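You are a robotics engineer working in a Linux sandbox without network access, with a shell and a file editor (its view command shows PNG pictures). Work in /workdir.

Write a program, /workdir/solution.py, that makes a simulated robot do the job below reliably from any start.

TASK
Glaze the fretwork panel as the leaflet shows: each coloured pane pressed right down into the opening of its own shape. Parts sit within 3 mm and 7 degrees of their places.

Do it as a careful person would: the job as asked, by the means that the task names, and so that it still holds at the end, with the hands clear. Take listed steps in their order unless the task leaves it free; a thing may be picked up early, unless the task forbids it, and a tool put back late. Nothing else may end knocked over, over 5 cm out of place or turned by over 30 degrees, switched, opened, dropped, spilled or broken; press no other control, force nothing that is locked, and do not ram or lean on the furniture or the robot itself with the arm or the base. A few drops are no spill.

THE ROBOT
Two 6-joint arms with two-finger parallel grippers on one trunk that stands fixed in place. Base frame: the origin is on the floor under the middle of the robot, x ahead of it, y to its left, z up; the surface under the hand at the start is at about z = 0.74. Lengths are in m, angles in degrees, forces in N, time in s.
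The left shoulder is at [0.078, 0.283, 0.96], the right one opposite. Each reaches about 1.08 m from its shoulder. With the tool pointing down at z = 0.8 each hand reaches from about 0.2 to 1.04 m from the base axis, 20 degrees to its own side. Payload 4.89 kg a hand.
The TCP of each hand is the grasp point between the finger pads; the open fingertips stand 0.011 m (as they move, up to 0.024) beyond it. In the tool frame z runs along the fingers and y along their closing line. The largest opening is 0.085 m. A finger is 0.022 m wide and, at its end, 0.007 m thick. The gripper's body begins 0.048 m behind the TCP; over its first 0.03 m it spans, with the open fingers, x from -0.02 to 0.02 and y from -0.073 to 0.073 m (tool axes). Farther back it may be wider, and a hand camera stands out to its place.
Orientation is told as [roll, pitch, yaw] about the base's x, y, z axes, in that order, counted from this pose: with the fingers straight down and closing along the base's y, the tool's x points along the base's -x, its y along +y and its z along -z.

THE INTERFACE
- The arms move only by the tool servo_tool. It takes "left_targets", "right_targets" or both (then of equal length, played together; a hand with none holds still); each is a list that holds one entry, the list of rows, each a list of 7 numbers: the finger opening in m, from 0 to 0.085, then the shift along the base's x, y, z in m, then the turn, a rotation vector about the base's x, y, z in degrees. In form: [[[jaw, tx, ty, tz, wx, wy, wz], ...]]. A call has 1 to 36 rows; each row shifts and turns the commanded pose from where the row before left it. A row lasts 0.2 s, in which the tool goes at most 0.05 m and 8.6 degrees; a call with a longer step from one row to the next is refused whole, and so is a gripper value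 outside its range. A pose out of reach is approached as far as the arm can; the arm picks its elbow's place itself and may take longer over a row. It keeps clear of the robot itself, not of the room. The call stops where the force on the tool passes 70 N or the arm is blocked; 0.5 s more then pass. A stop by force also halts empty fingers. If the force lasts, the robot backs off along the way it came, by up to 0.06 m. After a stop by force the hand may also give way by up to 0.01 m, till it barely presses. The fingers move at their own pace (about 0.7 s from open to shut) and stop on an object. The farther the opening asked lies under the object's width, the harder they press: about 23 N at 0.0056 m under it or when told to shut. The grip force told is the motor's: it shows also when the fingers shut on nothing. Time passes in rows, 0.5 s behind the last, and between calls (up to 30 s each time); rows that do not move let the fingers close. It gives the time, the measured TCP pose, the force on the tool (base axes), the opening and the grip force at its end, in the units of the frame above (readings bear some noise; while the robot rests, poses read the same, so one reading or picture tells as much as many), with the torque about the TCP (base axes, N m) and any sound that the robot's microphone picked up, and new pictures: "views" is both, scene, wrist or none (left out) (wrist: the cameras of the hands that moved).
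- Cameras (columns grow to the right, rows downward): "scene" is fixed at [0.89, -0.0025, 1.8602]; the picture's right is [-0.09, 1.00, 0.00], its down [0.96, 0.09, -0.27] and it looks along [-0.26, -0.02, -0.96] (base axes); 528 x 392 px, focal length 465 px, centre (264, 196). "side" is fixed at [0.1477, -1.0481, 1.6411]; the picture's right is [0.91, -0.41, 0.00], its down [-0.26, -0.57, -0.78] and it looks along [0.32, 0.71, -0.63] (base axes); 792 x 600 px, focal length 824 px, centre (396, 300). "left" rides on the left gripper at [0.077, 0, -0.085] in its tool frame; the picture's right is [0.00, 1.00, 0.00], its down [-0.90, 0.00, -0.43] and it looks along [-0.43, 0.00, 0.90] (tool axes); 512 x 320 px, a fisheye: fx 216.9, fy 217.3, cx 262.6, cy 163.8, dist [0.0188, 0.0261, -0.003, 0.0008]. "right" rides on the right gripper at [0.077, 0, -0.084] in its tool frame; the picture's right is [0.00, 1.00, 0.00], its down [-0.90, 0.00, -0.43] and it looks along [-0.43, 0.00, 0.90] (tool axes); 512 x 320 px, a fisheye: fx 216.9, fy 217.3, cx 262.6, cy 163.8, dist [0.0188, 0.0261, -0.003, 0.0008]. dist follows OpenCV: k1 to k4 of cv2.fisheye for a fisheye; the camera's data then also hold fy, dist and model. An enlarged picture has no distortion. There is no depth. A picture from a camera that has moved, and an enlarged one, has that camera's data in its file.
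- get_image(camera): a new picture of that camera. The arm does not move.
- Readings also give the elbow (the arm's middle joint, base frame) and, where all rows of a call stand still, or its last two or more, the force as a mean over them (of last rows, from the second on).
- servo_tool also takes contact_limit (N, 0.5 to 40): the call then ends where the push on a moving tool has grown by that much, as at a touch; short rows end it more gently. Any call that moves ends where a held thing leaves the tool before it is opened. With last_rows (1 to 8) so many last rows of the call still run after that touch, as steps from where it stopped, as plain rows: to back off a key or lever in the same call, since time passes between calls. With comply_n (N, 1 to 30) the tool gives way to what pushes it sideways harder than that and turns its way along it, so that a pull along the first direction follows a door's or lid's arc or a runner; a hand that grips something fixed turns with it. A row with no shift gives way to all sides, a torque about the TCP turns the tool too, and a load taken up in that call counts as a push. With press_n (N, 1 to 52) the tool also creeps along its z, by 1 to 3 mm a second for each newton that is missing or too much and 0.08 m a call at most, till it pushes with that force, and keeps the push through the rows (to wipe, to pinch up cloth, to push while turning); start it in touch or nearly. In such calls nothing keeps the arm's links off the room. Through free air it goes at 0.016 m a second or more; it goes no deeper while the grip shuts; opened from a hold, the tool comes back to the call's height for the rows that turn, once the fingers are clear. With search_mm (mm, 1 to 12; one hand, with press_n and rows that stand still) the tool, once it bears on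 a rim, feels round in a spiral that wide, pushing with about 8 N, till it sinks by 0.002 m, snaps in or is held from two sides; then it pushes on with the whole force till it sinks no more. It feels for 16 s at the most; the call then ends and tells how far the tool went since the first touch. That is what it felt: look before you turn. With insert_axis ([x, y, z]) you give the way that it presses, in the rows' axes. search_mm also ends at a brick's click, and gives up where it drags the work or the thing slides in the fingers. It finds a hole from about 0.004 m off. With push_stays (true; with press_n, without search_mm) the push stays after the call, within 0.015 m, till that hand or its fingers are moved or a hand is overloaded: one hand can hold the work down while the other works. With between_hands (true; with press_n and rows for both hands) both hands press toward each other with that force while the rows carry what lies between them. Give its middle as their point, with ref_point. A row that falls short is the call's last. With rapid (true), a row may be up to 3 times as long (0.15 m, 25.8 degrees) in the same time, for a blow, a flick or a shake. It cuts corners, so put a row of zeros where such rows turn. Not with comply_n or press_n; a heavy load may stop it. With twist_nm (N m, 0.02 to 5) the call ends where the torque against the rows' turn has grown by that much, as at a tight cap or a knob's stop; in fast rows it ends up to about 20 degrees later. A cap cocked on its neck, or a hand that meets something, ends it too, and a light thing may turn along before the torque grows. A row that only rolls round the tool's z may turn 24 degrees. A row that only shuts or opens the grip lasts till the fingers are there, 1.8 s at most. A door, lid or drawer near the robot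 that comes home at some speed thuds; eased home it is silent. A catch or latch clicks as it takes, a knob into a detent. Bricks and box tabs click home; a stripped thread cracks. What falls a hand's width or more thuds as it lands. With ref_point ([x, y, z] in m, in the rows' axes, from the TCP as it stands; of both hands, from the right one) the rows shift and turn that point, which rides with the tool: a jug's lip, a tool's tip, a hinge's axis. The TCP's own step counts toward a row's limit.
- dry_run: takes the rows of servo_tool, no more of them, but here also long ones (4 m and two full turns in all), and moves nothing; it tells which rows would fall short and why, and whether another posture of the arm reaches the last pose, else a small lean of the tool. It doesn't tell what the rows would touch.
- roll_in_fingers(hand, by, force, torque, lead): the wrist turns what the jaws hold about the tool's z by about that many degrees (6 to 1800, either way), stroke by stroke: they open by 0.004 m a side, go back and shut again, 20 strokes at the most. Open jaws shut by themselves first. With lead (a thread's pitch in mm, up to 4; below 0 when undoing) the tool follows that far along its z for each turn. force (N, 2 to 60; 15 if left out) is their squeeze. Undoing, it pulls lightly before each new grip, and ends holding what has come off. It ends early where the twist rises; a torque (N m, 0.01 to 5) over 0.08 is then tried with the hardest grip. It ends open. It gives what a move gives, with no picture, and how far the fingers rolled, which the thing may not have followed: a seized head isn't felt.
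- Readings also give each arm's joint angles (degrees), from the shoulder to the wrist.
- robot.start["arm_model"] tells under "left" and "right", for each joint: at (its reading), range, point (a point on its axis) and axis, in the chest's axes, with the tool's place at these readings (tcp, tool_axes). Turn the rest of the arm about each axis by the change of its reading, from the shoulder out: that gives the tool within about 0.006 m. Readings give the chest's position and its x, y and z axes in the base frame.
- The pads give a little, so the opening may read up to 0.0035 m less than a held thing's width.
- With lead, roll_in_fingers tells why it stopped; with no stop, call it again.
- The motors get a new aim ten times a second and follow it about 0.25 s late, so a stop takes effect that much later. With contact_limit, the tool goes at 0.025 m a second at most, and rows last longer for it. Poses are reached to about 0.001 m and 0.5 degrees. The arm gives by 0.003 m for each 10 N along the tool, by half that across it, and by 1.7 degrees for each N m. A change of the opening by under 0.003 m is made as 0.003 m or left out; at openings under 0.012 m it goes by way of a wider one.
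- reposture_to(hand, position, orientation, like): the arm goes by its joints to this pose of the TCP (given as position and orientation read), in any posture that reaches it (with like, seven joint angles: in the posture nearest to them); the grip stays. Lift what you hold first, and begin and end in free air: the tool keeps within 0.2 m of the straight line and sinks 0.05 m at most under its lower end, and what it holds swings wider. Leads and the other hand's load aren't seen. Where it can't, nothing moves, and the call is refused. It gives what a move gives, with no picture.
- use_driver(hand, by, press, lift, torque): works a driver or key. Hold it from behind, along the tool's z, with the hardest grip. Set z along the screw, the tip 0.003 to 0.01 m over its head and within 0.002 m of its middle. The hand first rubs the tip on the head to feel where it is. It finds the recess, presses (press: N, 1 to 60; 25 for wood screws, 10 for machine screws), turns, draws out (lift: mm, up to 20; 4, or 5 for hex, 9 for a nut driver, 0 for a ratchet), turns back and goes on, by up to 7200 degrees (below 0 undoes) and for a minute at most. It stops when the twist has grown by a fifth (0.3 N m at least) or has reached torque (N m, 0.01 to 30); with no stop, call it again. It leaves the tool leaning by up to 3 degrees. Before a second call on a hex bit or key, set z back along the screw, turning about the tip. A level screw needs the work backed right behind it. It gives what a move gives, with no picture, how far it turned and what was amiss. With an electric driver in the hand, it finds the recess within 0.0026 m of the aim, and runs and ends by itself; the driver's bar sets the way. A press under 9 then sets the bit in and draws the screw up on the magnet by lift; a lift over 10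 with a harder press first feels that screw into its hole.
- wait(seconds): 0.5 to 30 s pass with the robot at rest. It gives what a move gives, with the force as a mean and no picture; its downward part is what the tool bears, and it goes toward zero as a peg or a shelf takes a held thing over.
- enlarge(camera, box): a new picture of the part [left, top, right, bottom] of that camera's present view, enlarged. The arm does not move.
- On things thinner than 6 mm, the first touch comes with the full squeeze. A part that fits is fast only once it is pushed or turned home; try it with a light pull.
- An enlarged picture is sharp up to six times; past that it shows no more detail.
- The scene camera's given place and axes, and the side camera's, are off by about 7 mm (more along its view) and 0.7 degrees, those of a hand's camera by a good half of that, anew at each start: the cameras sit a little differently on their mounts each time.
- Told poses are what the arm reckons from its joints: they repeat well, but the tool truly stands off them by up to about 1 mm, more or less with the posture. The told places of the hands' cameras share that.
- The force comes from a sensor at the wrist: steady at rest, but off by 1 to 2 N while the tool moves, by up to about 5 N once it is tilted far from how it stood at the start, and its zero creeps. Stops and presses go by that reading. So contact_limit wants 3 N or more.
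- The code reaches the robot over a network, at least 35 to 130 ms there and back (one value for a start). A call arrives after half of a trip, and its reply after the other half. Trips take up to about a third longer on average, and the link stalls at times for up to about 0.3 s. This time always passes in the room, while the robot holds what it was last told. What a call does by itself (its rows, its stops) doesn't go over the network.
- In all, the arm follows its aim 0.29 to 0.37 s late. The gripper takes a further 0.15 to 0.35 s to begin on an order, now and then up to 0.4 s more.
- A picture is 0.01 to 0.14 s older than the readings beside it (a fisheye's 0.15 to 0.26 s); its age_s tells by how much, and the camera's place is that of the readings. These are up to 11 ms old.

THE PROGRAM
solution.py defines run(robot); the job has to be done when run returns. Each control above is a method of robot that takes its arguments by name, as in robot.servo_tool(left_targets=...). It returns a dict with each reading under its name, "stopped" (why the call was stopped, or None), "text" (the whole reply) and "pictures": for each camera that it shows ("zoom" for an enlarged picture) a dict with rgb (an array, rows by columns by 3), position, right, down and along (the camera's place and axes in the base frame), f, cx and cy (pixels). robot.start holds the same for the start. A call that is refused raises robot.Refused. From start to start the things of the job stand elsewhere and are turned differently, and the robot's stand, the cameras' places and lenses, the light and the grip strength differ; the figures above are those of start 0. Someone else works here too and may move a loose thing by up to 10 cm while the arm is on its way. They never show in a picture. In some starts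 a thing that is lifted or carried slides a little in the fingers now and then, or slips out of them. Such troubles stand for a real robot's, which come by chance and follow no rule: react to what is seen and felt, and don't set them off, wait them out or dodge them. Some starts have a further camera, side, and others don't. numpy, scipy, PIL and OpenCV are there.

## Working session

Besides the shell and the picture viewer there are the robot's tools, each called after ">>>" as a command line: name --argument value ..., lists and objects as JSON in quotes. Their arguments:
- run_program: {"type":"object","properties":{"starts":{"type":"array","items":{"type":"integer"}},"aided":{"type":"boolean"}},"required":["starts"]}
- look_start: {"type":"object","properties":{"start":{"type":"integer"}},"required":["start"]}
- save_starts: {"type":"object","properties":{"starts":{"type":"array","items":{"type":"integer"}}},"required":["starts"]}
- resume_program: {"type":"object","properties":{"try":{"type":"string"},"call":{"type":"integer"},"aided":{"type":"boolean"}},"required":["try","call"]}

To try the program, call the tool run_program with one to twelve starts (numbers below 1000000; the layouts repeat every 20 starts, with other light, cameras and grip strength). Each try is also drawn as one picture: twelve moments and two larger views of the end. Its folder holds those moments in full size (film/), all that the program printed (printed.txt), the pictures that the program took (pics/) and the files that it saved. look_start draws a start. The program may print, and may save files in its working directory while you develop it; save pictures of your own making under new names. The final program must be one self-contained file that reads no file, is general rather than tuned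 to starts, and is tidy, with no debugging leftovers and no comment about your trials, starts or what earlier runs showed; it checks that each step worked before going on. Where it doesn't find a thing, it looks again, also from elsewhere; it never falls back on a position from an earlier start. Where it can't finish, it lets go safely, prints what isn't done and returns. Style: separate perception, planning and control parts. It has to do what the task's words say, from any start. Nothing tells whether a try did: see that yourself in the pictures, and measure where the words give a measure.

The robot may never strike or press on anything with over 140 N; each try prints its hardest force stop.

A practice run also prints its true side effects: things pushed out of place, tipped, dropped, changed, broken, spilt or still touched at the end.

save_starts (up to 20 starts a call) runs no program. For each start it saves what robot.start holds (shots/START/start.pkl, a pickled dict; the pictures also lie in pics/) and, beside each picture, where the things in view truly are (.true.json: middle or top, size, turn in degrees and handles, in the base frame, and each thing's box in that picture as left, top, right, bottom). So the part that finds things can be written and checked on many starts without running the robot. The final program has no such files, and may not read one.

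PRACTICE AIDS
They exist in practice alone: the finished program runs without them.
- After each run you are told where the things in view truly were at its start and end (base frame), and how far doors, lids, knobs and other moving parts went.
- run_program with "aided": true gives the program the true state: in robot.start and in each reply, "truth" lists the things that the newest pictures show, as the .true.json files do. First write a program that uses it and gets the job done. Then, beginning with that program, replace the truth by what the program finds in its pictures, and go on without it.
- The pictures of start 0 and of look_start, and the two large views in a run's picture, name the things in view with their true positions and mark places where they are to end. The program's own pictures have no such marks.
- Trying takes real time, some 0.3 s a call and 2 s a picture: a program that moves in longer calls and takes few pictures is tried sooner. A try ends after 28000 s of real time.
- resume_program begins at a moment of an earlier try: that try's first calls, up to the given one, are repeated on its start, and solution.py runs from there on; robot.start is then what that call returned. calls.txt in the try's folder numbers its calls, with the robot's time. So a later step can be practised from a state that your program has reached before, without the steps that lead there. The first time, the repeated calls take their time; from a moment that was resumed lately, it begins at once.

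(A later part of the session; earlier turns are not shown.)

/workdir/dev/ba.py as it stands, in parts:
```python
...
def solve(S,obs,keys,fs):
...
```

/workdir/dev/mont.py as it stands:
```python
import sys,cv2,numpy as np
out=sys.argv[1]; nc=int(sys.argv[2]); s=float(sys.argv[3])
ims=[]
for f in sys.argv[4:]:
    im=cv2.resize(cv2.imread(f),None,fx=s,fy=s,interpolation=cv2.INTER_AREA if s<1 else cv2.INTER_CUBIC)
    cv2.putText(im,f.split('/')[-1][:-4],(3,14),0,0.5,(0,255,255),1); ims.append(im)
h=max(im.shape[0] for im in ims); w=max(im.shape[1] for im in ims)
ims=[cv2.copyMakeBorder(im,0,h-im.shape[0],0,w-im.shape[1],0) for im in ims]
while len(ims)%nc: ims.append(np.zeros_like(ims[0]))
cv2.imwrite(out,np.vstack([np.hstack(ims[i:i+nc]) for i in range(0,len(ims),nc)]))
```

```bash
cd /workdir; cat > dev/t.py <<'EOF'
import pickle,numpy as np,cv2
ims=[]
for n in 'abc':
    p=pickle.load(open(f'runs/006_start8/side_{n}.pkl','rb'))
    s=0.0004 if n!='c' else 0.0002;W=640;H=800
    u,v=np.meshgrid((np.arange(W)-W/2)*s,-(np.arange(H)-H*0.85)*s)
    X=np.stack([0.62+u,-0.2+0*u,0.95+v],-1)-p['position']
    d=X@p['along']; x=p['cx']+p['f']*(X@p['right'])/d; y=p['cy']+p['f']*(X@p['down'])/d
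    im=cv2.remap(p['rgb'],(x-.5).astype('f4'),(y-.5).astype('f4'),cv2.INTER_CUBIC)[...,::-1]
    im=(255*(im/255)**0.6).astype('u1').copy()
    for k in range(-120,121,20):
        xx=int(W/2+k/1000/s); cv2.line(im,(xx,0),(xx,H),(0,160,0),1); cv2.putText(im,str(k),(xx,12),0,0.4,(0,255,255),1)
    for k in range(-40,280,20):
        yy=int(H*.85-k/1000/s); cv2.line(im,(0,yy),(W,yy),(0,160,0),1); cv2.putText(im,str(k),(0,yy),0,0.4,(0,255,255),1)
    ims.append(im)
cv2.imwrite('dev/m.png',np.hstack(ims))
EOF
python3 dev/t.py
```

```text
(no output)
```

View /workdir/dev/m.png

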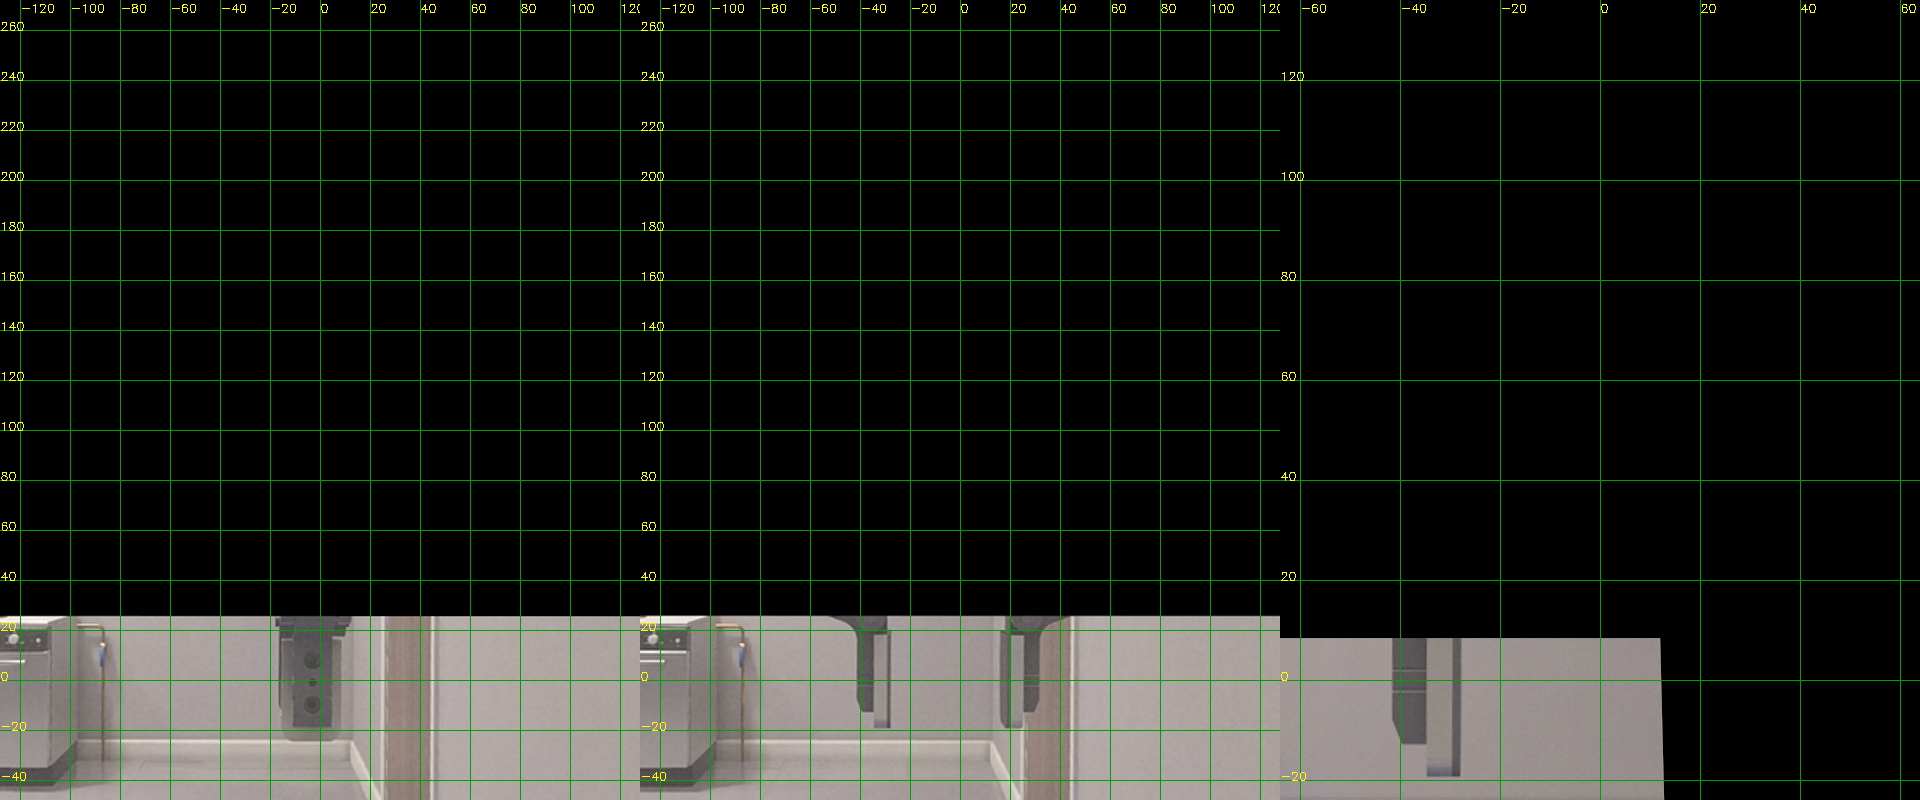

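```bash
cd /workdir; python3 dev/mont.py dev/m.png 2 1.8 runs/006_start8/fa.png runs/006_start8/side_c.png; python3 - <<'EOF'
import cv2,numpy as np,json
im=cv2.imread('/workdir/shots/2/pics/000_side.png'); p=json.load(open('/workdir/shots/2/pics/000_side.json'))
import pickle; d=pickle.load(open('/workdir/shots/2/start.pkl','rb')); t=np.array(d['right_position'])
s=0.0005;W=700;H=800
u,v=np.meshgrid((np.arange(W)-W/2)*s,-(np.arange(H)-H*0.88)*s)
X=np.stack([t[0]+u,t[1]+0*u,t[2]+v],-1)-p['position']
dd=X@p['along']; x=p['cx']+p['f']*(X@p['right'])/dd; y=p['cy']+p['f']*(X@p['down'])/dd
o=cv2.remap(im,x.astype('f4'),y.astype('f4'),cv2.INTER_CUBIC); o=(255*(o/255)**0.6).astype('u1')
for k in range(-160,161,20):
    xx=int(W/2+k/1000/s); cv2.line(o,(xx,0),(xx,H),(0,160,0),1); cv2.putText(o,str(k),(xx,12),0,0.35,(0,255,255),1)
for k in range(-40,340,20):
    yy=int(H*.88-k/1000/s); cv2.line(o,(0,yy),(W,yy),(0,160,0),1); cv2.putText(o,str(k),(0,yy),0,0.4,(0,255,255),1)
cv2.imwrite('/workdir/dev/m2.png',o)
EOF
```

```text
(no output)
```

View /workdir/dev/m2.png

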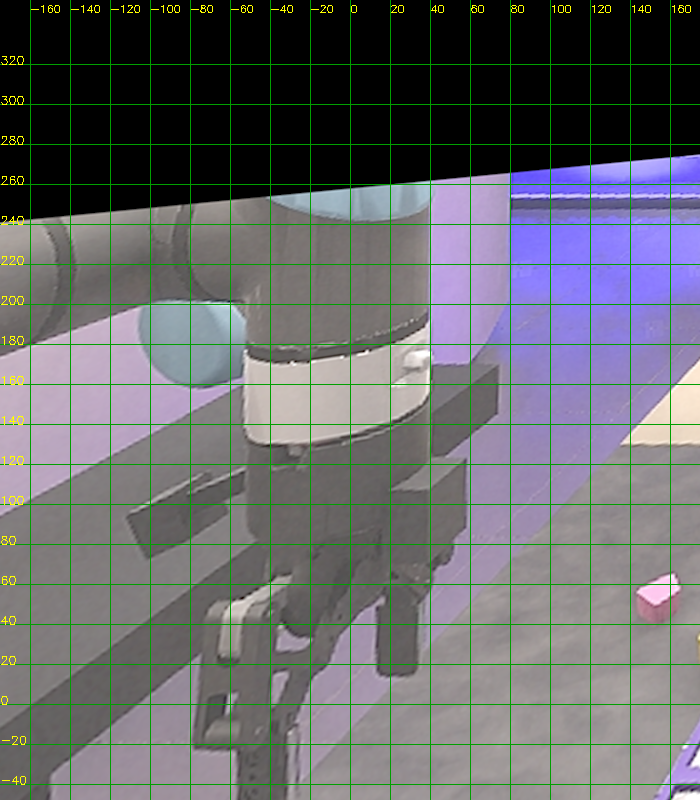

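```bash
mkdir -p /workdir/src; cd /workdir/src; cat > 10_kit.py <<'EOF'
"""Glaze the fretwork panel: set each pane into its own opening and press it home.

Lengths are in metres and angles in degrees.  A pose is a 4 x 4 matrix in the base frame.
"""
from dataclasses import dataclass
from itertools import product

import cv2
import numpy as np
from scipy.ndimage import gaussian_filter1d, map_coordinates
from scipy.optimize import least_squares
from scipy.spatial.transform import Rotation

MM = 0.001


# ======================================================================================
# Geometry
# ======================================================================================

def pose_of(place=(0.0, 0.0, 0.0), roll=0.0, pitch=0.0, yaw=0.0):
    pose = np.eye(4)
    pose[:3, :3] = Rotation.from_euler("xyz", [roll, pitch, yaw], degrees=True).as_matrix()
    pose[:3, 3] = place
    return pose


def small_motion(vector):
    """The pose for a shift (m) and a rotation vector (rad)."""
    pose = np.eye(4)
    pose[:3, :3] = cv2.Rodrigues(np.asarray(vector[3:], float))[0]
    pose[:3, 3] = vector[:3]
    return pose


def shifted(pose, by):
    pose = pose.copy()
    pose[:3, 3] += by
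    return pose


def raised(pose, by):
    return shifted(pose, (0.0, 0.0, by))


def at_height(pose, height):
    return raised(pose, height - pose[2, 3])


def inverse(pose):
    return np.linalg.inv(pose)


def apply(pose, points):
    return np.asarray(points) @ pose[:3, :3].T + pose[:3, 3]


def at_level(points, z=0.0):
    """Points of the plane as points in space."""
    points = np.asarray(points, float)
    return np.concatenate([points, np.broadcast_to(z, points.shape[:-1])[..., None]], -1)


def unit(vectors):
    return vectors / np.maximum(np.linalg.norm(vectors, axis=-1, keepdims=True), 1e-12)


def wrap(angle):
    return (angle + 180.0) % 360.0 - 180.0


def yaw_of(pose):
    return np.degrees(np.arctan2(pose[1, 0], pose[0, 0]))


def tilt_of(pose):
    return np.degrees(np.arccos(np.clip(pose[2, 2], -1.0, 1.0)))


def difference(a, b):
    """How far two poses are apart: (distance, angle)."""
    turn = Rotation.from_matrix(a[:3, :3].T @ b[:3, :3]).magnitude()
    return np.linalg.norm(a[:3, 3] - b[:3, 3]), np.degrees(turn)


def edge_normals(polygon):
    """Outward normals of a counter-clockwise polygon."""
    along = unit(np.roll(polygon, -1, 0) - polygon)
    return np.column_stack([along[:, 1], -along[:, 0]])


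def inset(polygon, by):
    normals = edge_normals(polygon)
    offsets = (normals * polygon).sum(1) - by
    return np.array([np.linalg.solve(normals[[i - 1, i]], offsets[[i - 1, i]])
                     for i in range(len(polygon))])


def edge_points(polygon, spacing, trim=0.0):
    """Evenly spaced points on the edges, `trim` short of the corners, and their normals."""
    points, normals = [], []
    for a, b, normal in zip(polygon, np.roll(polygon, -1, 0), edge_normals(polygon)):
        length = np.linalg.norm(b - a)
        count = max(1, round((length - 2 * trim) / spacing))
        steps = trim + (np.arange(count) + 0.5) * (length - 2 * trim) / count
        points.append(a + np.outer(steps / length, b - a))
        normals.append(np.tile(normal, (count, 1)))
    return np.vstack(points), np.vstack(normals)


def distance_to_polygon(points, polygon):
    """Distance of each point from a convex polygon; below zero inside."""
    edges = np.roll(polygon, -1, 0) - polygon
    offsets = points[:, None, :] - polygon
    share = np.clip((offsets * edges).sum(2) / (edges ** 2).sum(1), 0.0, 1.0)
    distance = np.linalg.norm(offsets - share[..., None] * edges, axis=2).min(1)
    inside = ((offsets * edge_normals(polygon)).sum(2) < 0).all(1)
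    return np.where(inside, -distance, distance)


def rectangle(half_x, half_y):
    return np.array([(-1, -1), (1, -1), (1, 1), (-1, 1)]) * (half_x, half_y)


COMPASS = np.column_stack([np.cos(np.radians(np.arange(360))), np.sin(np.radians(np.arange(360)))])


# ======================================================================================
# The kit, as the leaflet draws it
# ======================================================================================

# Steps 2 to 5 of the leaflet, in its order: each pane's colour and the corners of its
# opening, in mm from the middle of the fret as the view "from above" shows it.
STEPS = (
    (("blue", ((70.0, 80.4), (86.8, 60.7), (136.9, 79.8), (136.9, 106.9), (60.1, 106.9))),
     ("yellow", ((-10.7, 58.4), (-0.6, 46.9), (53.2, 79.7), (43.0, 106.9), (-2.2, 106.9))),
     ("teal", ((-81.5, 89.3), (-61.8, 53.8), (-26.2, 62.5), (-18.5, 106.9), (-80.8, 106.9))),
     ("pink", ((-136.9, 57.9), (-97.5, 91.3), (-96.9, 106.9), (-136.9, 106.9)))),
    (("teal", ((90.1, 23.3), (136.9, 4.5), (136.9, 62.7), (92.0, 45.4))),
     ("pink", ((10.7, 12.4), (25.2, 2.3), (73.9, 22.5), (76.1, 48.5), (61.3, 65.9), (6.7, 32.6))),
     ("blue", ((-68.4, 9.4), (-56.7, -5.7), (-5.7, 12.8), (-9.8, 32.8), (-22.1, 47.0),
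               (-59.6, 37.7))),
     ("yellow", ((-136.9, 36.8), (-136.9, 16.1), (-83.3, 15.8), (-74.5, 43.6), (-91.9, 75.0)))),
    (("yellow", ((97.8, -54.0), (105.0, -60.3), (136.9, -53.9), (136.9, -12.8), (89.8, 6.1))),
     ("blue", ((30.3, -49.6), (81.0, -49.9), (73.8, 5.1), (32.0, -12.2))),
     ("pink", ((-51.1, -41.4), (14.1, -50.8), (16.0, -10.9), (2.3, -1.3), (-51.3, -20.8))),
     ("teal", ((-136.9, -57.6), (-67.2, -41.6), (-67.4, -17.9), (-81.3, -0.2), (-136.9, 0.1)))),
    (("pink", ((98.4, -106.9), (136.9, -106.9), (136.9, -70.4), (108.6, -75.9))),
     ("teal", ((26.3, -106.9), (81.4, -106.9), (93.2, -71.5), (87.2, -66.0), (28.1, -65.7))),
     ("yellow", ((-47.1, -106.9), (10.2, -106.9), (12.0, -66.7), (-50.2, -57.8))),
     ("blue", ((-136.9, -106.9), (-63.2, -106.9), (-66.3, -57.9), (-136.9, -74.0)))),
)
HUES = {"yellow": 48.0, "teal": 170.0, "blue": 226.0, "pink": 335.0}
FRET_HUE = 260.0

FRET = rectangle(145 * MM, 115 * MM)
PANEL = rectangle(151 * MM, 121 * MM)
PANEL_HEIGHT = 24 * MM
OPENING_DEPTH = 6.3 * MM
PANE_HEIGHT = 20 * MM
PANE_PLAY = 0.9 * MM
PANE_CORNER = 4 * MM
SEATED_TOP = PANE_HEIGHT - OPENING_DEPTH      # a seated pane's top over the fret

LEAFLET_WIDTH, LEAFLET_LENGTH, LEAFLET_SLOPE = 0.425, 0.302, 60.5
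TABLE_HEIGHT = 0.74                           # roughly; the panel tells it exactly


class Pane:
    """A pane's shape.  Its frame is the middle of its top, turned as the panel when seated."""

    def __init__(self, step, colour, corners):
        self.name = f"{colour} pane of step {step}"
        self.step, self.colour = step, colour
        self.opening = np.array(corners) * MM
        moments = cv2.moments(np.array(corners, np.float32))
        middle = np.array([moments["m10"], moments["m01"]]) / moments["m00"] * MM
        self.seat = pose_of((*middle, SEATED_TOP))
        # The outline is this polygon grown by the radius of the corners.
        self.core = inset(self.opening, PANE_PLAY + PANE_CORNER) - middle
        self.extent = (self.core @ COMPASS.T).max(0) + PANE_CORNER
        straight, normals = edge_points(self.core, 1 * MM)
        arcs = COMPASS[::15]
        self.normals = np.vstack([normals, arcs])
        self.outline = np.vstack([straight, self.core[(self.core @ arcs.T).argmax(0)]])
        self.outline = self.outline + PANE_CORNER * self.normals

    def distance(self, pose, points):
        """How far points of the base's x-y plane are from this pane lying at `pose`."""
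        local = apply(inverse(pose), at_level(points, pose[2, 3]))[:, :2]
        return distance_to_polygon(local, self.core) - PANE_CORNER


PANES = [Pane(step, *entry) for step, row in enumerate(STEPS, 2) for entry in row]


EOF
cat > 20_perception.py <<'EOF'
# ======================================================================================
# Perception
# ======================================================================================

class View:
    """One picture with its camera; `mount` corrects the camera's told pose."""

    def __init__(self, picture, mount=np.eye(4)):
        axes = np.column_stack([picture["right"], picture["down"], picture["along"]])
        self.told = pose_of(picture["position"])
        self.told[:3, :3] = Rotation.from_matrix(axes).as_matrix()
        self.camera = self.told @ mount
        self.focal = np.array([picture["f"], picture.get("fy", picture["f"])])
        self.centre = np.array([picture["cx"], picture["cy"]]) - 0.5
        self.fisheye = picture["dist"] if picture.get("model") == "fisheye" else None
        self.rgb = white_balanced(picture["rgb"])

    @property
    def place(self):
        return self.camera[:3, 3]

    def project(self, points, camera=None):
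        camera = self.camera if camera is None else camera
        local = (points - camera[:3, 3]) @ camera[:3, :3]
        if self.fisheye is None:
            return self.centre + self.focal * local[..., :2] / np.maximum(local[..., 2:], 1e-6)
        angle = np.arctan2(np.linalg.norm(local[..., :2], axis=-1), local[..., 2])[..., None]
        bent = angle * np.polyval([*self.fisheye[::-1], 1.0], np.minimum(angle, 1.5) ** 2)
        return self.centre + self.focal * bent * unit(local[..., :2])

    def shows(self, pixels, border=1.0):
        size = np.array(self.rgb.shape[1::-1])
        return ((pixels >= border) & (pixels <= size - 1 - border)).all(-1)

    def from_above(self, low, high, height, grain):
        """The picture laid on a level plane: (colours, seen); rows run along y, columns along x."""
        x, y = np.meshgrid(np.arange(low[0], high[0], grain), np.arange(low[1], high[1], grain))
        pixels = self.project(at_level(np.dstack([x, y]), height))
        pixels = np.clip(pixels, -10, 5000).astype(np.float32)
        return cv2.remap(self.rgb, pixels, None, cv2.INTER_LINEAR), self.shows(pixels)


def white_balanced(rgb):
    image = np.asarray(rgb, np.float32)
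    top, low = image.max(2), image.min(2)
    grey = (top - low < 0.22 * top) & (top > 50) & (top < 245)
    if grey.sum() < 500:
        return image
    cast = np.median(image[grey] / image[grey].mean(1, keepdims=True), 0)
    return image / cast.astype(np.float32)


def hue_and_saturation(rgb):
    red, green, blue = np.moveaxis(rgb, -1, 0)
    a, b = red - (green + blue) / 2, (green - blue) * 0.866
    return np.degrees(np.arctan2(b, a)), np.hypot(a, b) / (rgb.max(-1) + 20)


def likeness(rgb, hue, tolerance):
    """Saturation in the given hue; it falls to zero `tolerance` degrees away."""
    own, saturation = hue_and_saturation(rgb)
    return saturation * np.clip(1 - (wrap(own - hue) / tolerance) ** 2, 0, None)


def sample(image, pixels):
    if image.ndim == 3:
        return np.stack([sample(image[..., k], pixels) for k in range(3)], -1)
    return map_coordinates(image, [pixels[..., 1], pixels[..., 0]], order=1, mode="nearest")


# ---- Fitting a known outline to the edges in a picture -------------------------------

@dataclass
class Fit:
    pose: np.ndarray
    points: np.ndarray      # the model's edge points that the picture bears out
    normals: np.ndarray
    share: float            # their share of the edge points within the picture


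def falling_edges(image, pixels, outward, reach):
    """Where the image falls most steeply along each normal: (offset, slope), in pixels."""
    steps = np.arange(-np.ceil(reach) - 3, np.ceil(reach) + 3.1, 0.5)
    line = pixels[:, None] + steps[:, None] * outward[:, None]
    side = outward[:, None, ::-1] * (1, -1)
    profile = sum(sample(image, line + k * side) for k in (-1.5, 0, 1.5)) / 3
    fall = -2 * gaussian_filter1d(profile, 2.0, axis=1, order=1)
    best = fall[:, 5:-5].argmax(1) + 5
    before, peak, after = (fall[np.arange(len(best)), best + k] for k in (-1, 0, 1))
    between = np.clip(0.5 * (before - after) / np.minimum(before - 2 * peak + after, -1e-9), -1, 1)
    return steps[best] + 0.5 * between, np.where((peak >= before) & (peak >= after), peak, 0.0)


def fit_outline(view, image, guess, spread, reaches, edges, is_edge):
    """Move `guess` till the model's edges lie on those of the image.

    `spread` is how far each of the six coordinates is expected to be off, `reaches` how
    far an edge is sought in each round, `edges` gives the points and normals that are
    seen from a place, and `is_edge` vets what was found.
    """
    motion = np.zeros(6)
    for reach in reaches:
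        pose = guess @ small_motion(motion * spread)
        points, normals = edges(apply(inverse(pose), view.place))
        pixels = view.project(apply(pose, points))
        within = view.shows(pixels, 4)
        if within.sum() < 12:
            return Fit(guess, points[:0], normals[:0], 0.0)
        points, normals, pixels = points[within], normals[within], pixels[within]
        along = view.project(apply(pose, points + MM * np.cross((0, 0, 1), normals))) - pixels
        across = view.project(apply(pose, points + MM * normals)) - pixels
        outward = unit(along[:, ::-1] * (1, -1))
        outward *= np.sign((outward * across).sum(1))[:, None]
        pixel_size = MM / np.median(np.linalg.norm(along, axis=1))
        offset, slope = falling_edges(image, pixels, outward, reach / pixel_size)
        found = pixels + offset[:, None] * outward
        good = is_edge(pose, points, found, outward, slope)

        def misses(motion):
            moved = view.project(apply(guess @ small_motion(motion * spread), points))
            return ((moved - found) * outward).sum(1) * pixel_size

        def cost(motion):
            miss = misses(motion)[good] / (reach / 5)
            capped = np.sign(miss) * np.sqrt(np.log1p(miss ** 2)) * reach / 5
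            return np.concatenate([capped / (0.4 * MM), motion])

        motion = least_squares(cost, motion, max_nfev=15).x
    good &= np.abs(misses(motion)) < max(0.35 * MM, 0.8 * pixel_size)
    return Fit(guess @ small_motion(motion * spread), points[good], normals[good], good.mean())


def spread_of(sideways, up, tilt, turn):
    return np.array([sideways, sideways, up, *np.radians([tilt, tilt, turn])])


# ---- The panel -----------------------------------------------------------------------

def find_panel(view, height):
    """Search a picture for the fret's pattern: (score from 0 to 1, rough pose)."""
    grain, low, half = 3 * MM, np.array([0.15, -0.75]), 66
    colours, _ = view.from_above(low, (1.3, 0.75), height, grain)
    purple = np.clip(likeness(colours, FRET_HUE, 25) / 0.2, 0, 1).astype(np.float32)

    def pattern(yaw):
        def filled(polygons):
            mask = np.zeros((2 * half + 1, 2 * half + 1), np.uint8)
            for polygon in polygons:
                corners = apply(pose_of(yaw=yaw), at_level(polygon))[:, :2] / grain + half
                cv2.fillConvexPoly(mask, np.int32(np.round(corners * 16)), 1, shift=4)
            return mask > 0
        fret = filled([FRET]) & ~filled([inset(pane.opening, 1.5 * MM) for pane in PANES])
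        rest = filled([inset(FRET, -9 * MM)]) & ~fret
        return (fret / fret.sum() - rest / rest.sum()).astype(np.float32)

    def match(yaw):
        _, score, _, corner = cv2.minMaxLoc(cv2.matchTemplate(purple, pattern(yaw), cv2.TM_CCORR))
        return score, yaw, corner

    rough = max(match(yaw) for yaw in range(0, 360, 4))[1]
    score, yaw, corner = max(match(rough + turn) for turn in range(-3, 4))
    return score, pose_of((*(low + (np.array(corner) + half) * grain), height), yaw=yaw)


def fit_panel(view, guess, empty, spread, reaches):
    """Fit the panel's pose to the white floors of the `empty` panes' openings."""
    rims = [edge_points(pane.opening, 2 * MM, 2.5 * MM) for pane in empty]
    rim, normals = (at_level(np.vstack(part)) for part in zip(*rims))

    def edges(eye):
        wall_seen = ((eye - rim) * normals).sum(1) < 0
        return rim - np.outer(wall_seen, (0, 0, OPENING_DEPTH)), normals

    def is_edge(pose, points, found, outward, slope):
        wall = view.project(apply(pose, at_level(points[:, :2]))) - view.project(apply(pose, points))
        fret = sample(view.rgb, found + wall + 4 * outward)
        floor = sample(view.rgb, found - 4 * outward)
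        return ((slope > 5) & (likeness(fret, FRET_HUE, 25) > 0.1)
                & (hue_and_saturation(floor)[1] < 0.15))

    return fit_outline(view, view.rgb.min(2), guess, spread, reaches, edges, is_edge)


def calibrate(sightings):
    """From (view, panel fit) pairs of one hand: (camera mount, panel pose, error in pixels)."""
    start = sightings[0][1].pose
    start = pose_of(start[:3, 3], yaw=yaw_of(start))
    spread = np.concatenate([spread_of(5 * MM, 5 * MM, 0.5, 0.5), spread_of(0.02, 0.01, 0.1, 3)])
    marks = [fit.points[np.linspace(0, len(fit.points) - 1, 24).astype(int)] for _, fit in sightings]

    def unpack(x):
        return small_motion((x * spread)[:6]), start @ small_motion((x * spread)[6:])

    def misses(x):
        mount, panel = unpack(x)
        return np.concatenate([
            view.project(apply(panel, points), view.told @ mount)
            - view.project(apply(fit.pose, points))
            for (view, fit), points in zip(sightings, marks)]).ravel()

    x = least_squares(lambda x: np.concatenate([misses(x), x]), np.zeros(12)).x
    return *unpack(x), np.sqrt(np.mean(misses(x) ** 2))


# ---- The panes -----------------------------------------------------------------------

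@dataclass
class Blob:
    """A coloured patch of a pane's size, and the pane whose outline it is nearest to."""
    pane: Pane
    pose: np.ndarray
    misfit: float
    colour: str


def match_outline(extent, panes):
    """The pane, place and turn that best give a convex outline's extent in all directions."""
    turns = (np.arange(360)[None, :] - np.arange(360)[:, None]) % 360
    matches = []
    for pane in panes:
        rest = extent - pane.extent[turns]
        place = rest @ COMPASS / 180
        rest = rest - place @ COMPASS.T
        misfit = np.sqrt(rest.var(1) + 0.25 * rest.mean(1) ** 2)
        yaw = misfit.argmin()
        matches.append((misfit[yaw], pane, place[yaw], yaw))
    return min(matches, key=lambda match: match[0])


def find_panes(view, middle, radius, top, grain, with_glare=True):
    """All pane-like patches near `middle`, taking them to lie flat with their tops at `top`."""
    low = np.asarray(middle[:2]) - radius
    colours, seen = view.from_above(low, low + 2 * radius, top, grain)
    if seen.sum() < 500:
        return []
    colours = cv2.GaussianBlur(colours, (0, 0), 0.7)
    brightness = colours.max(2)
    table = np.percentile(brightness[seen], 45)
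    hue, saturation = hue_and_saturation(colours)
    glare = (brightness > table + 0.4 * (255 - table)) & (saturation < 0.3)
    outside = cv2.dilate(np.pad(~seen[1:-1, 1:-1], 1, constant_values=True).astype(np.uint8), None) > 0
    shrink = (view.place[2] - top) / (view.place[2] - top + PANE_HEIGHT)
    blobs = []
    for colour, own_hue in HUES.items():
        near = np.abs(wrap(hue - own_hue)) < (18 if colour == "blue" else 32)
        tinted = seen & near & (saturation > 0.06)
        coloured = tinted & (saturation > 0.2)
        for mask in [coloured] + [coloured | (glare & seen)] * with_glare:
            mask = cv2.morphologyEx(mask.astype(np.uint8), cv2.MORPH_OPEN, np.ones((2, 2)),
                                    anchor=(0, 0)) if False else mask.astype(np.uint8)
            count, labels, stats, _ = cv2.connectedComponentsWithStats(mask, connectivity=4)
            for label in range(1, count):
                if not 300 < stats[label, cv2.CC_STAT_AREA] * (grain / MM) ** 2 < 9000:
                    continue
                patch = labels == label
                if tinted[patch].mean() < 0.1:
                    continue
                hull = cv2.convexHull(cv2.findNonZero(patch.astype(np.uint8)))[:, 0] * grain + low
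                extent = (hull @ COMPASS.T).max(0) + 0.2 * grain
                # On the side towards the camera the outline is that of the pane's foot.
                foot = (extent - (1 - shrink) * (COMPASS @ view.place[:2])) / shrink
                misfit, pane, place, yaw = match_outline(
                    np.minimum(extent, foot), [pane for pane in PANES if pane.colour == colour])
                cut_off = outside[patch].any()
                blobs.append(Blob(pane, pose_of((*place, top), yaw=yaw), misfit + cut_off, colour))
    kept = []
    for blob in sorted(blobs, key=lambda blob: blob.misfit):
        if all(difference(blob.pose, other.pose)[0] > 20 * MM for other in kept):
            kept.append(blob)
    return kept


def fit_pane(view, pane, guess, spread, reaches, height=PANE_HEIGHT):
    """Fit a pane's pose to its outline; `height` is how much of its side stands free."""
    outline, normals = at_level(pane.outline), at_level(pane.normals)
    face = sample(view.rgb, view.project(apply(guess, np.vstack([0.8 * outline, 0.4 * outline]))))
    hue, saturation = hue_and_saturation(face)
    off = wrap(hue - HUES[pane.colour])
    clear = (np.abs(off) < 25) & (saturation > 0.15)
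    own_hue = HUES[pane.colour] + (np.median(off[clear]) if clear.sum() > 10 else 0.0)
    image = likeness(view.rgb, own_hue, 28 if pane.colour == "blue" else 45)

    def edges(eye):
        side_seen = ((eye - outline) * normals).sum(1) > 0
        return outline - np.outer(side_seen, (0, 0, height)), normals

    def is_edge(pose, points, found, outward, slope):
        return slope > 0.015

    return fit_outline(view, image, guess, spread, reaches, edges, is_edge)


EOF
cd ..; cat > dev/t.py <<'EOF'
import sys,pickle,json,time,glob
exec(open('src/10_kit.py').read()+open('src/20_perception.py').read())
for i in range(20):
    d=pickle.load(open(f'shots/{i}/start.pkl','rb'))
    P=[t for t in json.load(open(f'shots/{i}/pics/000_scene.true.json'))['things'] if 'panel' in t['name']][0]
    o=[];t=time.time()
    for c,p in d['pictures'].items():
        s,T=find_panel(View(p),0.764); o.append(f"{c} {s:.2f} {np.linalg.norm(T[:2,3]-P['centre'][:2])*1000:4.0f}mm {wrap(yaw_of(T)-P['yaw']):4.0f}")
    print(i,' | '.join(o),round(time.time()-t,1))
S=[]
for k in range(7):
    v=View(pickle.load(open(f'runs/003_start8/a{k}.pkl','rb'))); t=time.time()
    s,T=find_panel(v,0.764); f=fit_panel(v,T,PANES,spread_of(.01,.01,2,3),(6*MM,3*MM,1.5*MM,1*MM)); print(s,f.share,len(f.points),f.pose[:3,3],time.time()-t); S.append((v,f))
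for sel in ([0,1,2,3,4,5,6],[0,2,6],[1,2,6],[0,1,2,6],[0,4,6]):
    m,p,e=calibrate([S[k] for k in sel]); print(sel,(m[:3,3]*1000).round(2),(Rotation.from_matrix(m[:3,:3]).as_rotvec()*1000).round(2),p[:3,3].round(4),yaw_of(p).round(2),tilt_of(p).round(3),e)
m,p,e=calibrate(S)
for f in sorted(glob.glob('runs/004_start8/p?_*.pkl'))+['runs/004_start8/open.pkl','runs/004_start8/held0.pkl']:
    q=pickle.load(open(f,'rb')); v=View(q,m); t=time.time()
    for b in find_panes(v,q['tool'][0],0.12,p[2,3]-0.004,0.5*MM):
        if b.misfit>0.5: continue
        ft=fit_pane(v,b.pane,b.pose,spread_of(.005,.0003,.1,5),(2*MM,1*MM)); f2=fit_pane(v,b.pane,b.pose,spread_of(.005,.01,.1,5),(2*MM,1*MM))
        print(f[-12:],b.pane.name,round(b.misfit*1000,2),b.pose[:2,3].round(4),yaw_of(b.pose).round(1),'|',ft.pose[:3,3].round(4),yaw_of(ft.pose).round(2),round(ft.share,2),'| z',(f2.pose[2,3]-b.pose[2,3]).round(4),round(time.time()-t,2))
EOF
python3 dev/t.py
```

```text
0 scene 0.88    1mm   -1 | right 0.77    3mm    0 | left 0.63    4mm    0 | side 0.78    6mm    0 1.8
1 scene 0.81   19mm    1 | right 0.71    2mm    0 | left 0.74    6mm    1 | side 0.83    3mm    0 1.9
2 scene 0.69    5mm    0 | right 0.65    2mm    0 | left 0.72    2mm    0 | side 0.79   10mm    1 1.6
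3 scene 0.82   11mm   -0 | right 0.57   10mm   -1 | left 0.69    2mm    1 | side 0.82   16mm   -0 1.8
4 scene 0.78   10mm    0 | right 0.75   10mm    0 | left 0.71   13mm    0 | side 0.87    9mm    0 1.7
5 scene 0.58    4mm   -1 | right 0.69    2mm    0 | left 0.67   12mm    0 | side 0.74   10mm    0 1.6
6 scene 0.85   27mm    0 | right 0.60    4mm    0 | left 0.39   13mm    0 | side 0.83    4mm    0 1.6
7 scene 0.85   20mm    0 | right 0.67    6mm    0 | left 0.67    4mm    0 | side 0.71    9mm    0 1.6
8 scene 0.80   21mm    0 | right 0.82    5mm    0 | left 0.71    2mm    0 | side 0.73   12mm   -1 1.5
9 scene 0.76   16mm    0 | right 0.64    8mm    0 | left 0.51    7mm    0 | side 0.79    4mm    0 1.4
10 scene 0.50    3mm   -1 | right 0.72    2mm    0 | left 0.69   15mm    0 | side 0.82    4mm    0 1.6
11 scene 0.80   24mm    0 | right 0.81    3mm    0 | left 0.67    9mm    0 | side 0.70    9mm    0 1.6
12 scene 0.80    7mm    0 | right 0.80    4mm    0 | left 0.66   13mm    0 | side 0.74   22mm    1 1.6
13 scene 0.68    9mm    0 | right 0.81    4mm    0 | left 0.71    8mm    0 | side 0.76    4mm   -1 1.6
14 scene 0.83   13mm    1 | right 0.68    9mm   -0 | left 0.60    3mm   -0 | side 0.36   11mm    1 1.7
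15 scene 0.65   36mm    1 | right 0.85    4mm    0 | left 0.69    6mm    0 | side 0.75    4mm    1 1.6
16 scene 0.77    8mm    1 | right 0.72    2mm    0 | left 0.65    9mm    0 | side 0.84    4mm    1 1.6
17 scene 0.75   32mm    1 | right 0.80    4mm    1 | left 0.64    4mm    0 | side 0.71    4mm    1 1.6
18 scene 0.75    4mm    0 | right 0.61    1mm    0 | left 0.66    3mm    0 | side 0.84   14mm    0 1.6
19 scene 0.82   25mm   -2 | right 0.73    4mm    0 | left 0.71    5mm    0 | side 0.81   10mm    0 1.6
0.7820357084274292 0.8950437317784257 1228 [0.60951451 0.05525097 0.76428699] 0.4581310749053955
0.7564128637313843 0.9067055393586005 1244 [0.60935062 0.05519733 0.76261098] 0.42270350456237793
0.8041883707046509 0.9832361516034985 1349 [0.61385694 0.05175683 0.76241391] 0.41021180152893066
0.8087877035140991 0.9526239067055393 1307 [0.61735357 0.05528043 0.76267336] 0.44924259185791016
0.8467040061950684 0.9664723032069971 1326 [0.61273327 0.05183938 0.76393002] 0.4718313217163086
0.7946996688842773 0.9497084548104956 1303 [0.60969803 0.05563604 0.76244814] 0.4204375743865967
0.8172512054443359 0.9803206997084548 1345 [0.61314635 0.05994502 0.76297655] 0.41773080825805664
[0, 1, 2, 3, 4, 5, 6] [2.65 3.77 1.13] [-0.41 -8.01  2.1 ] [0.6134 0.0557 0.7633] -87.36 0.057 0.1724101108164529
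[0, 2, 6] [2.17 3.56 1.03] [-1.5  -6.06 -1.78] [0.6135 0.0558 0.7634] -87.12 0.026 0.10313293167105642
[1, 2, 6] [2.03 3.56 1.4 ] [-1.13 -5.58 -2.36] [0.6135 0.0558 0.7631] -87.07 0.03 0.11022110791768562
[0, 1, 2, 6] [2.25 3.67 1.19] [-1.04 -6.33 -1.37] [0.6135 0.0558 0.7632] -87.14 0.03 0.09947215292138811
[0, 4, 6] [2.03 3.6  2.06] [-0.34 -6.29 -1.51] [0.6132 0.0556 0.7624] -87.14 0.019 0.10452188594336483
rt8/p0_0.pkl teal pane of step 5 0.2 [ 0.5234 -0.2533] -76.0 | [ 0.5232 -0.2533  0.7597] -75.95 1.0 | z 0.0006 0.15
8/p0_170.pkl teal pane of step 5 0.32 [ 0.5228 -0.2542] -77.0 | [ 0.523  -0.2542  0.7594] -75.97 0.97 | z 0.0002 0.16
t8/p0_90.pkl teal pane of step 5 0.15 [ 0.5229 -0.2536] -76.0 | [ 0.5229 -0.2537  0.7596] -75.85 1.0 | z 0.0005 0.15
rt8/p1_0.pkl teal pane of step 4 0.25 [ 0.6348 -0.2533] -83.0 | [ 0.6346 -0.2532  0.7596] -83.07 1.0 | z 0.0004 0.14
8/p1_170.pkl teal pane of step 4 0.27 [ 0.6343 -0.2538] -83.0 | [ 0.6342 -0.2536  0.759 ] -83.08 0.67 | z -0.0005 0.15
t8/p1_90.pkl teal pane of step 4 0.15 [ 0.6344 -0.2532] -83.0 | [ 0.6343 -0.2533  0.7598] -83.04 0.99 | z 0.0007 0.14
rt8/p2_0.pkl blue pane of step 5 0.2 [ 0.6152 -0.1608] -143.0 | [ 0.6151 -0.161   0.7593] -143.56 0.98 | z 0.0001 0.16
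8/p2_170.pkl blue pane of step 5 0.29 [ 0.6144 -0.1609] -144.0 | [ 0.6146 -0.161   0.7594] -143.58 1.0 | z 0.0002 0.15
t8/p2_90.pkl blue pane of step 5 0.16 [ 0.6145 -0.1606] -144.0 | [ 0.6145 -0.1608  0.7595] -143.63 0.74 | z 0.0004 0.14
rt8/open.pkl blue pane of step 5 0.22 [ 0.6144 -0.1601] -144.0 | [ 0.6145 -0.1601  0.7591] -143.75 0.98 | z -0.0002 0.15
t8/held0.pkl blue pane of step 5 3.51 [ 0.6136 -0.1572] -142.0 | [ 0.6131 -0.1609  0.7589] -143.74 0.99 | z -0.0005 0.15
```

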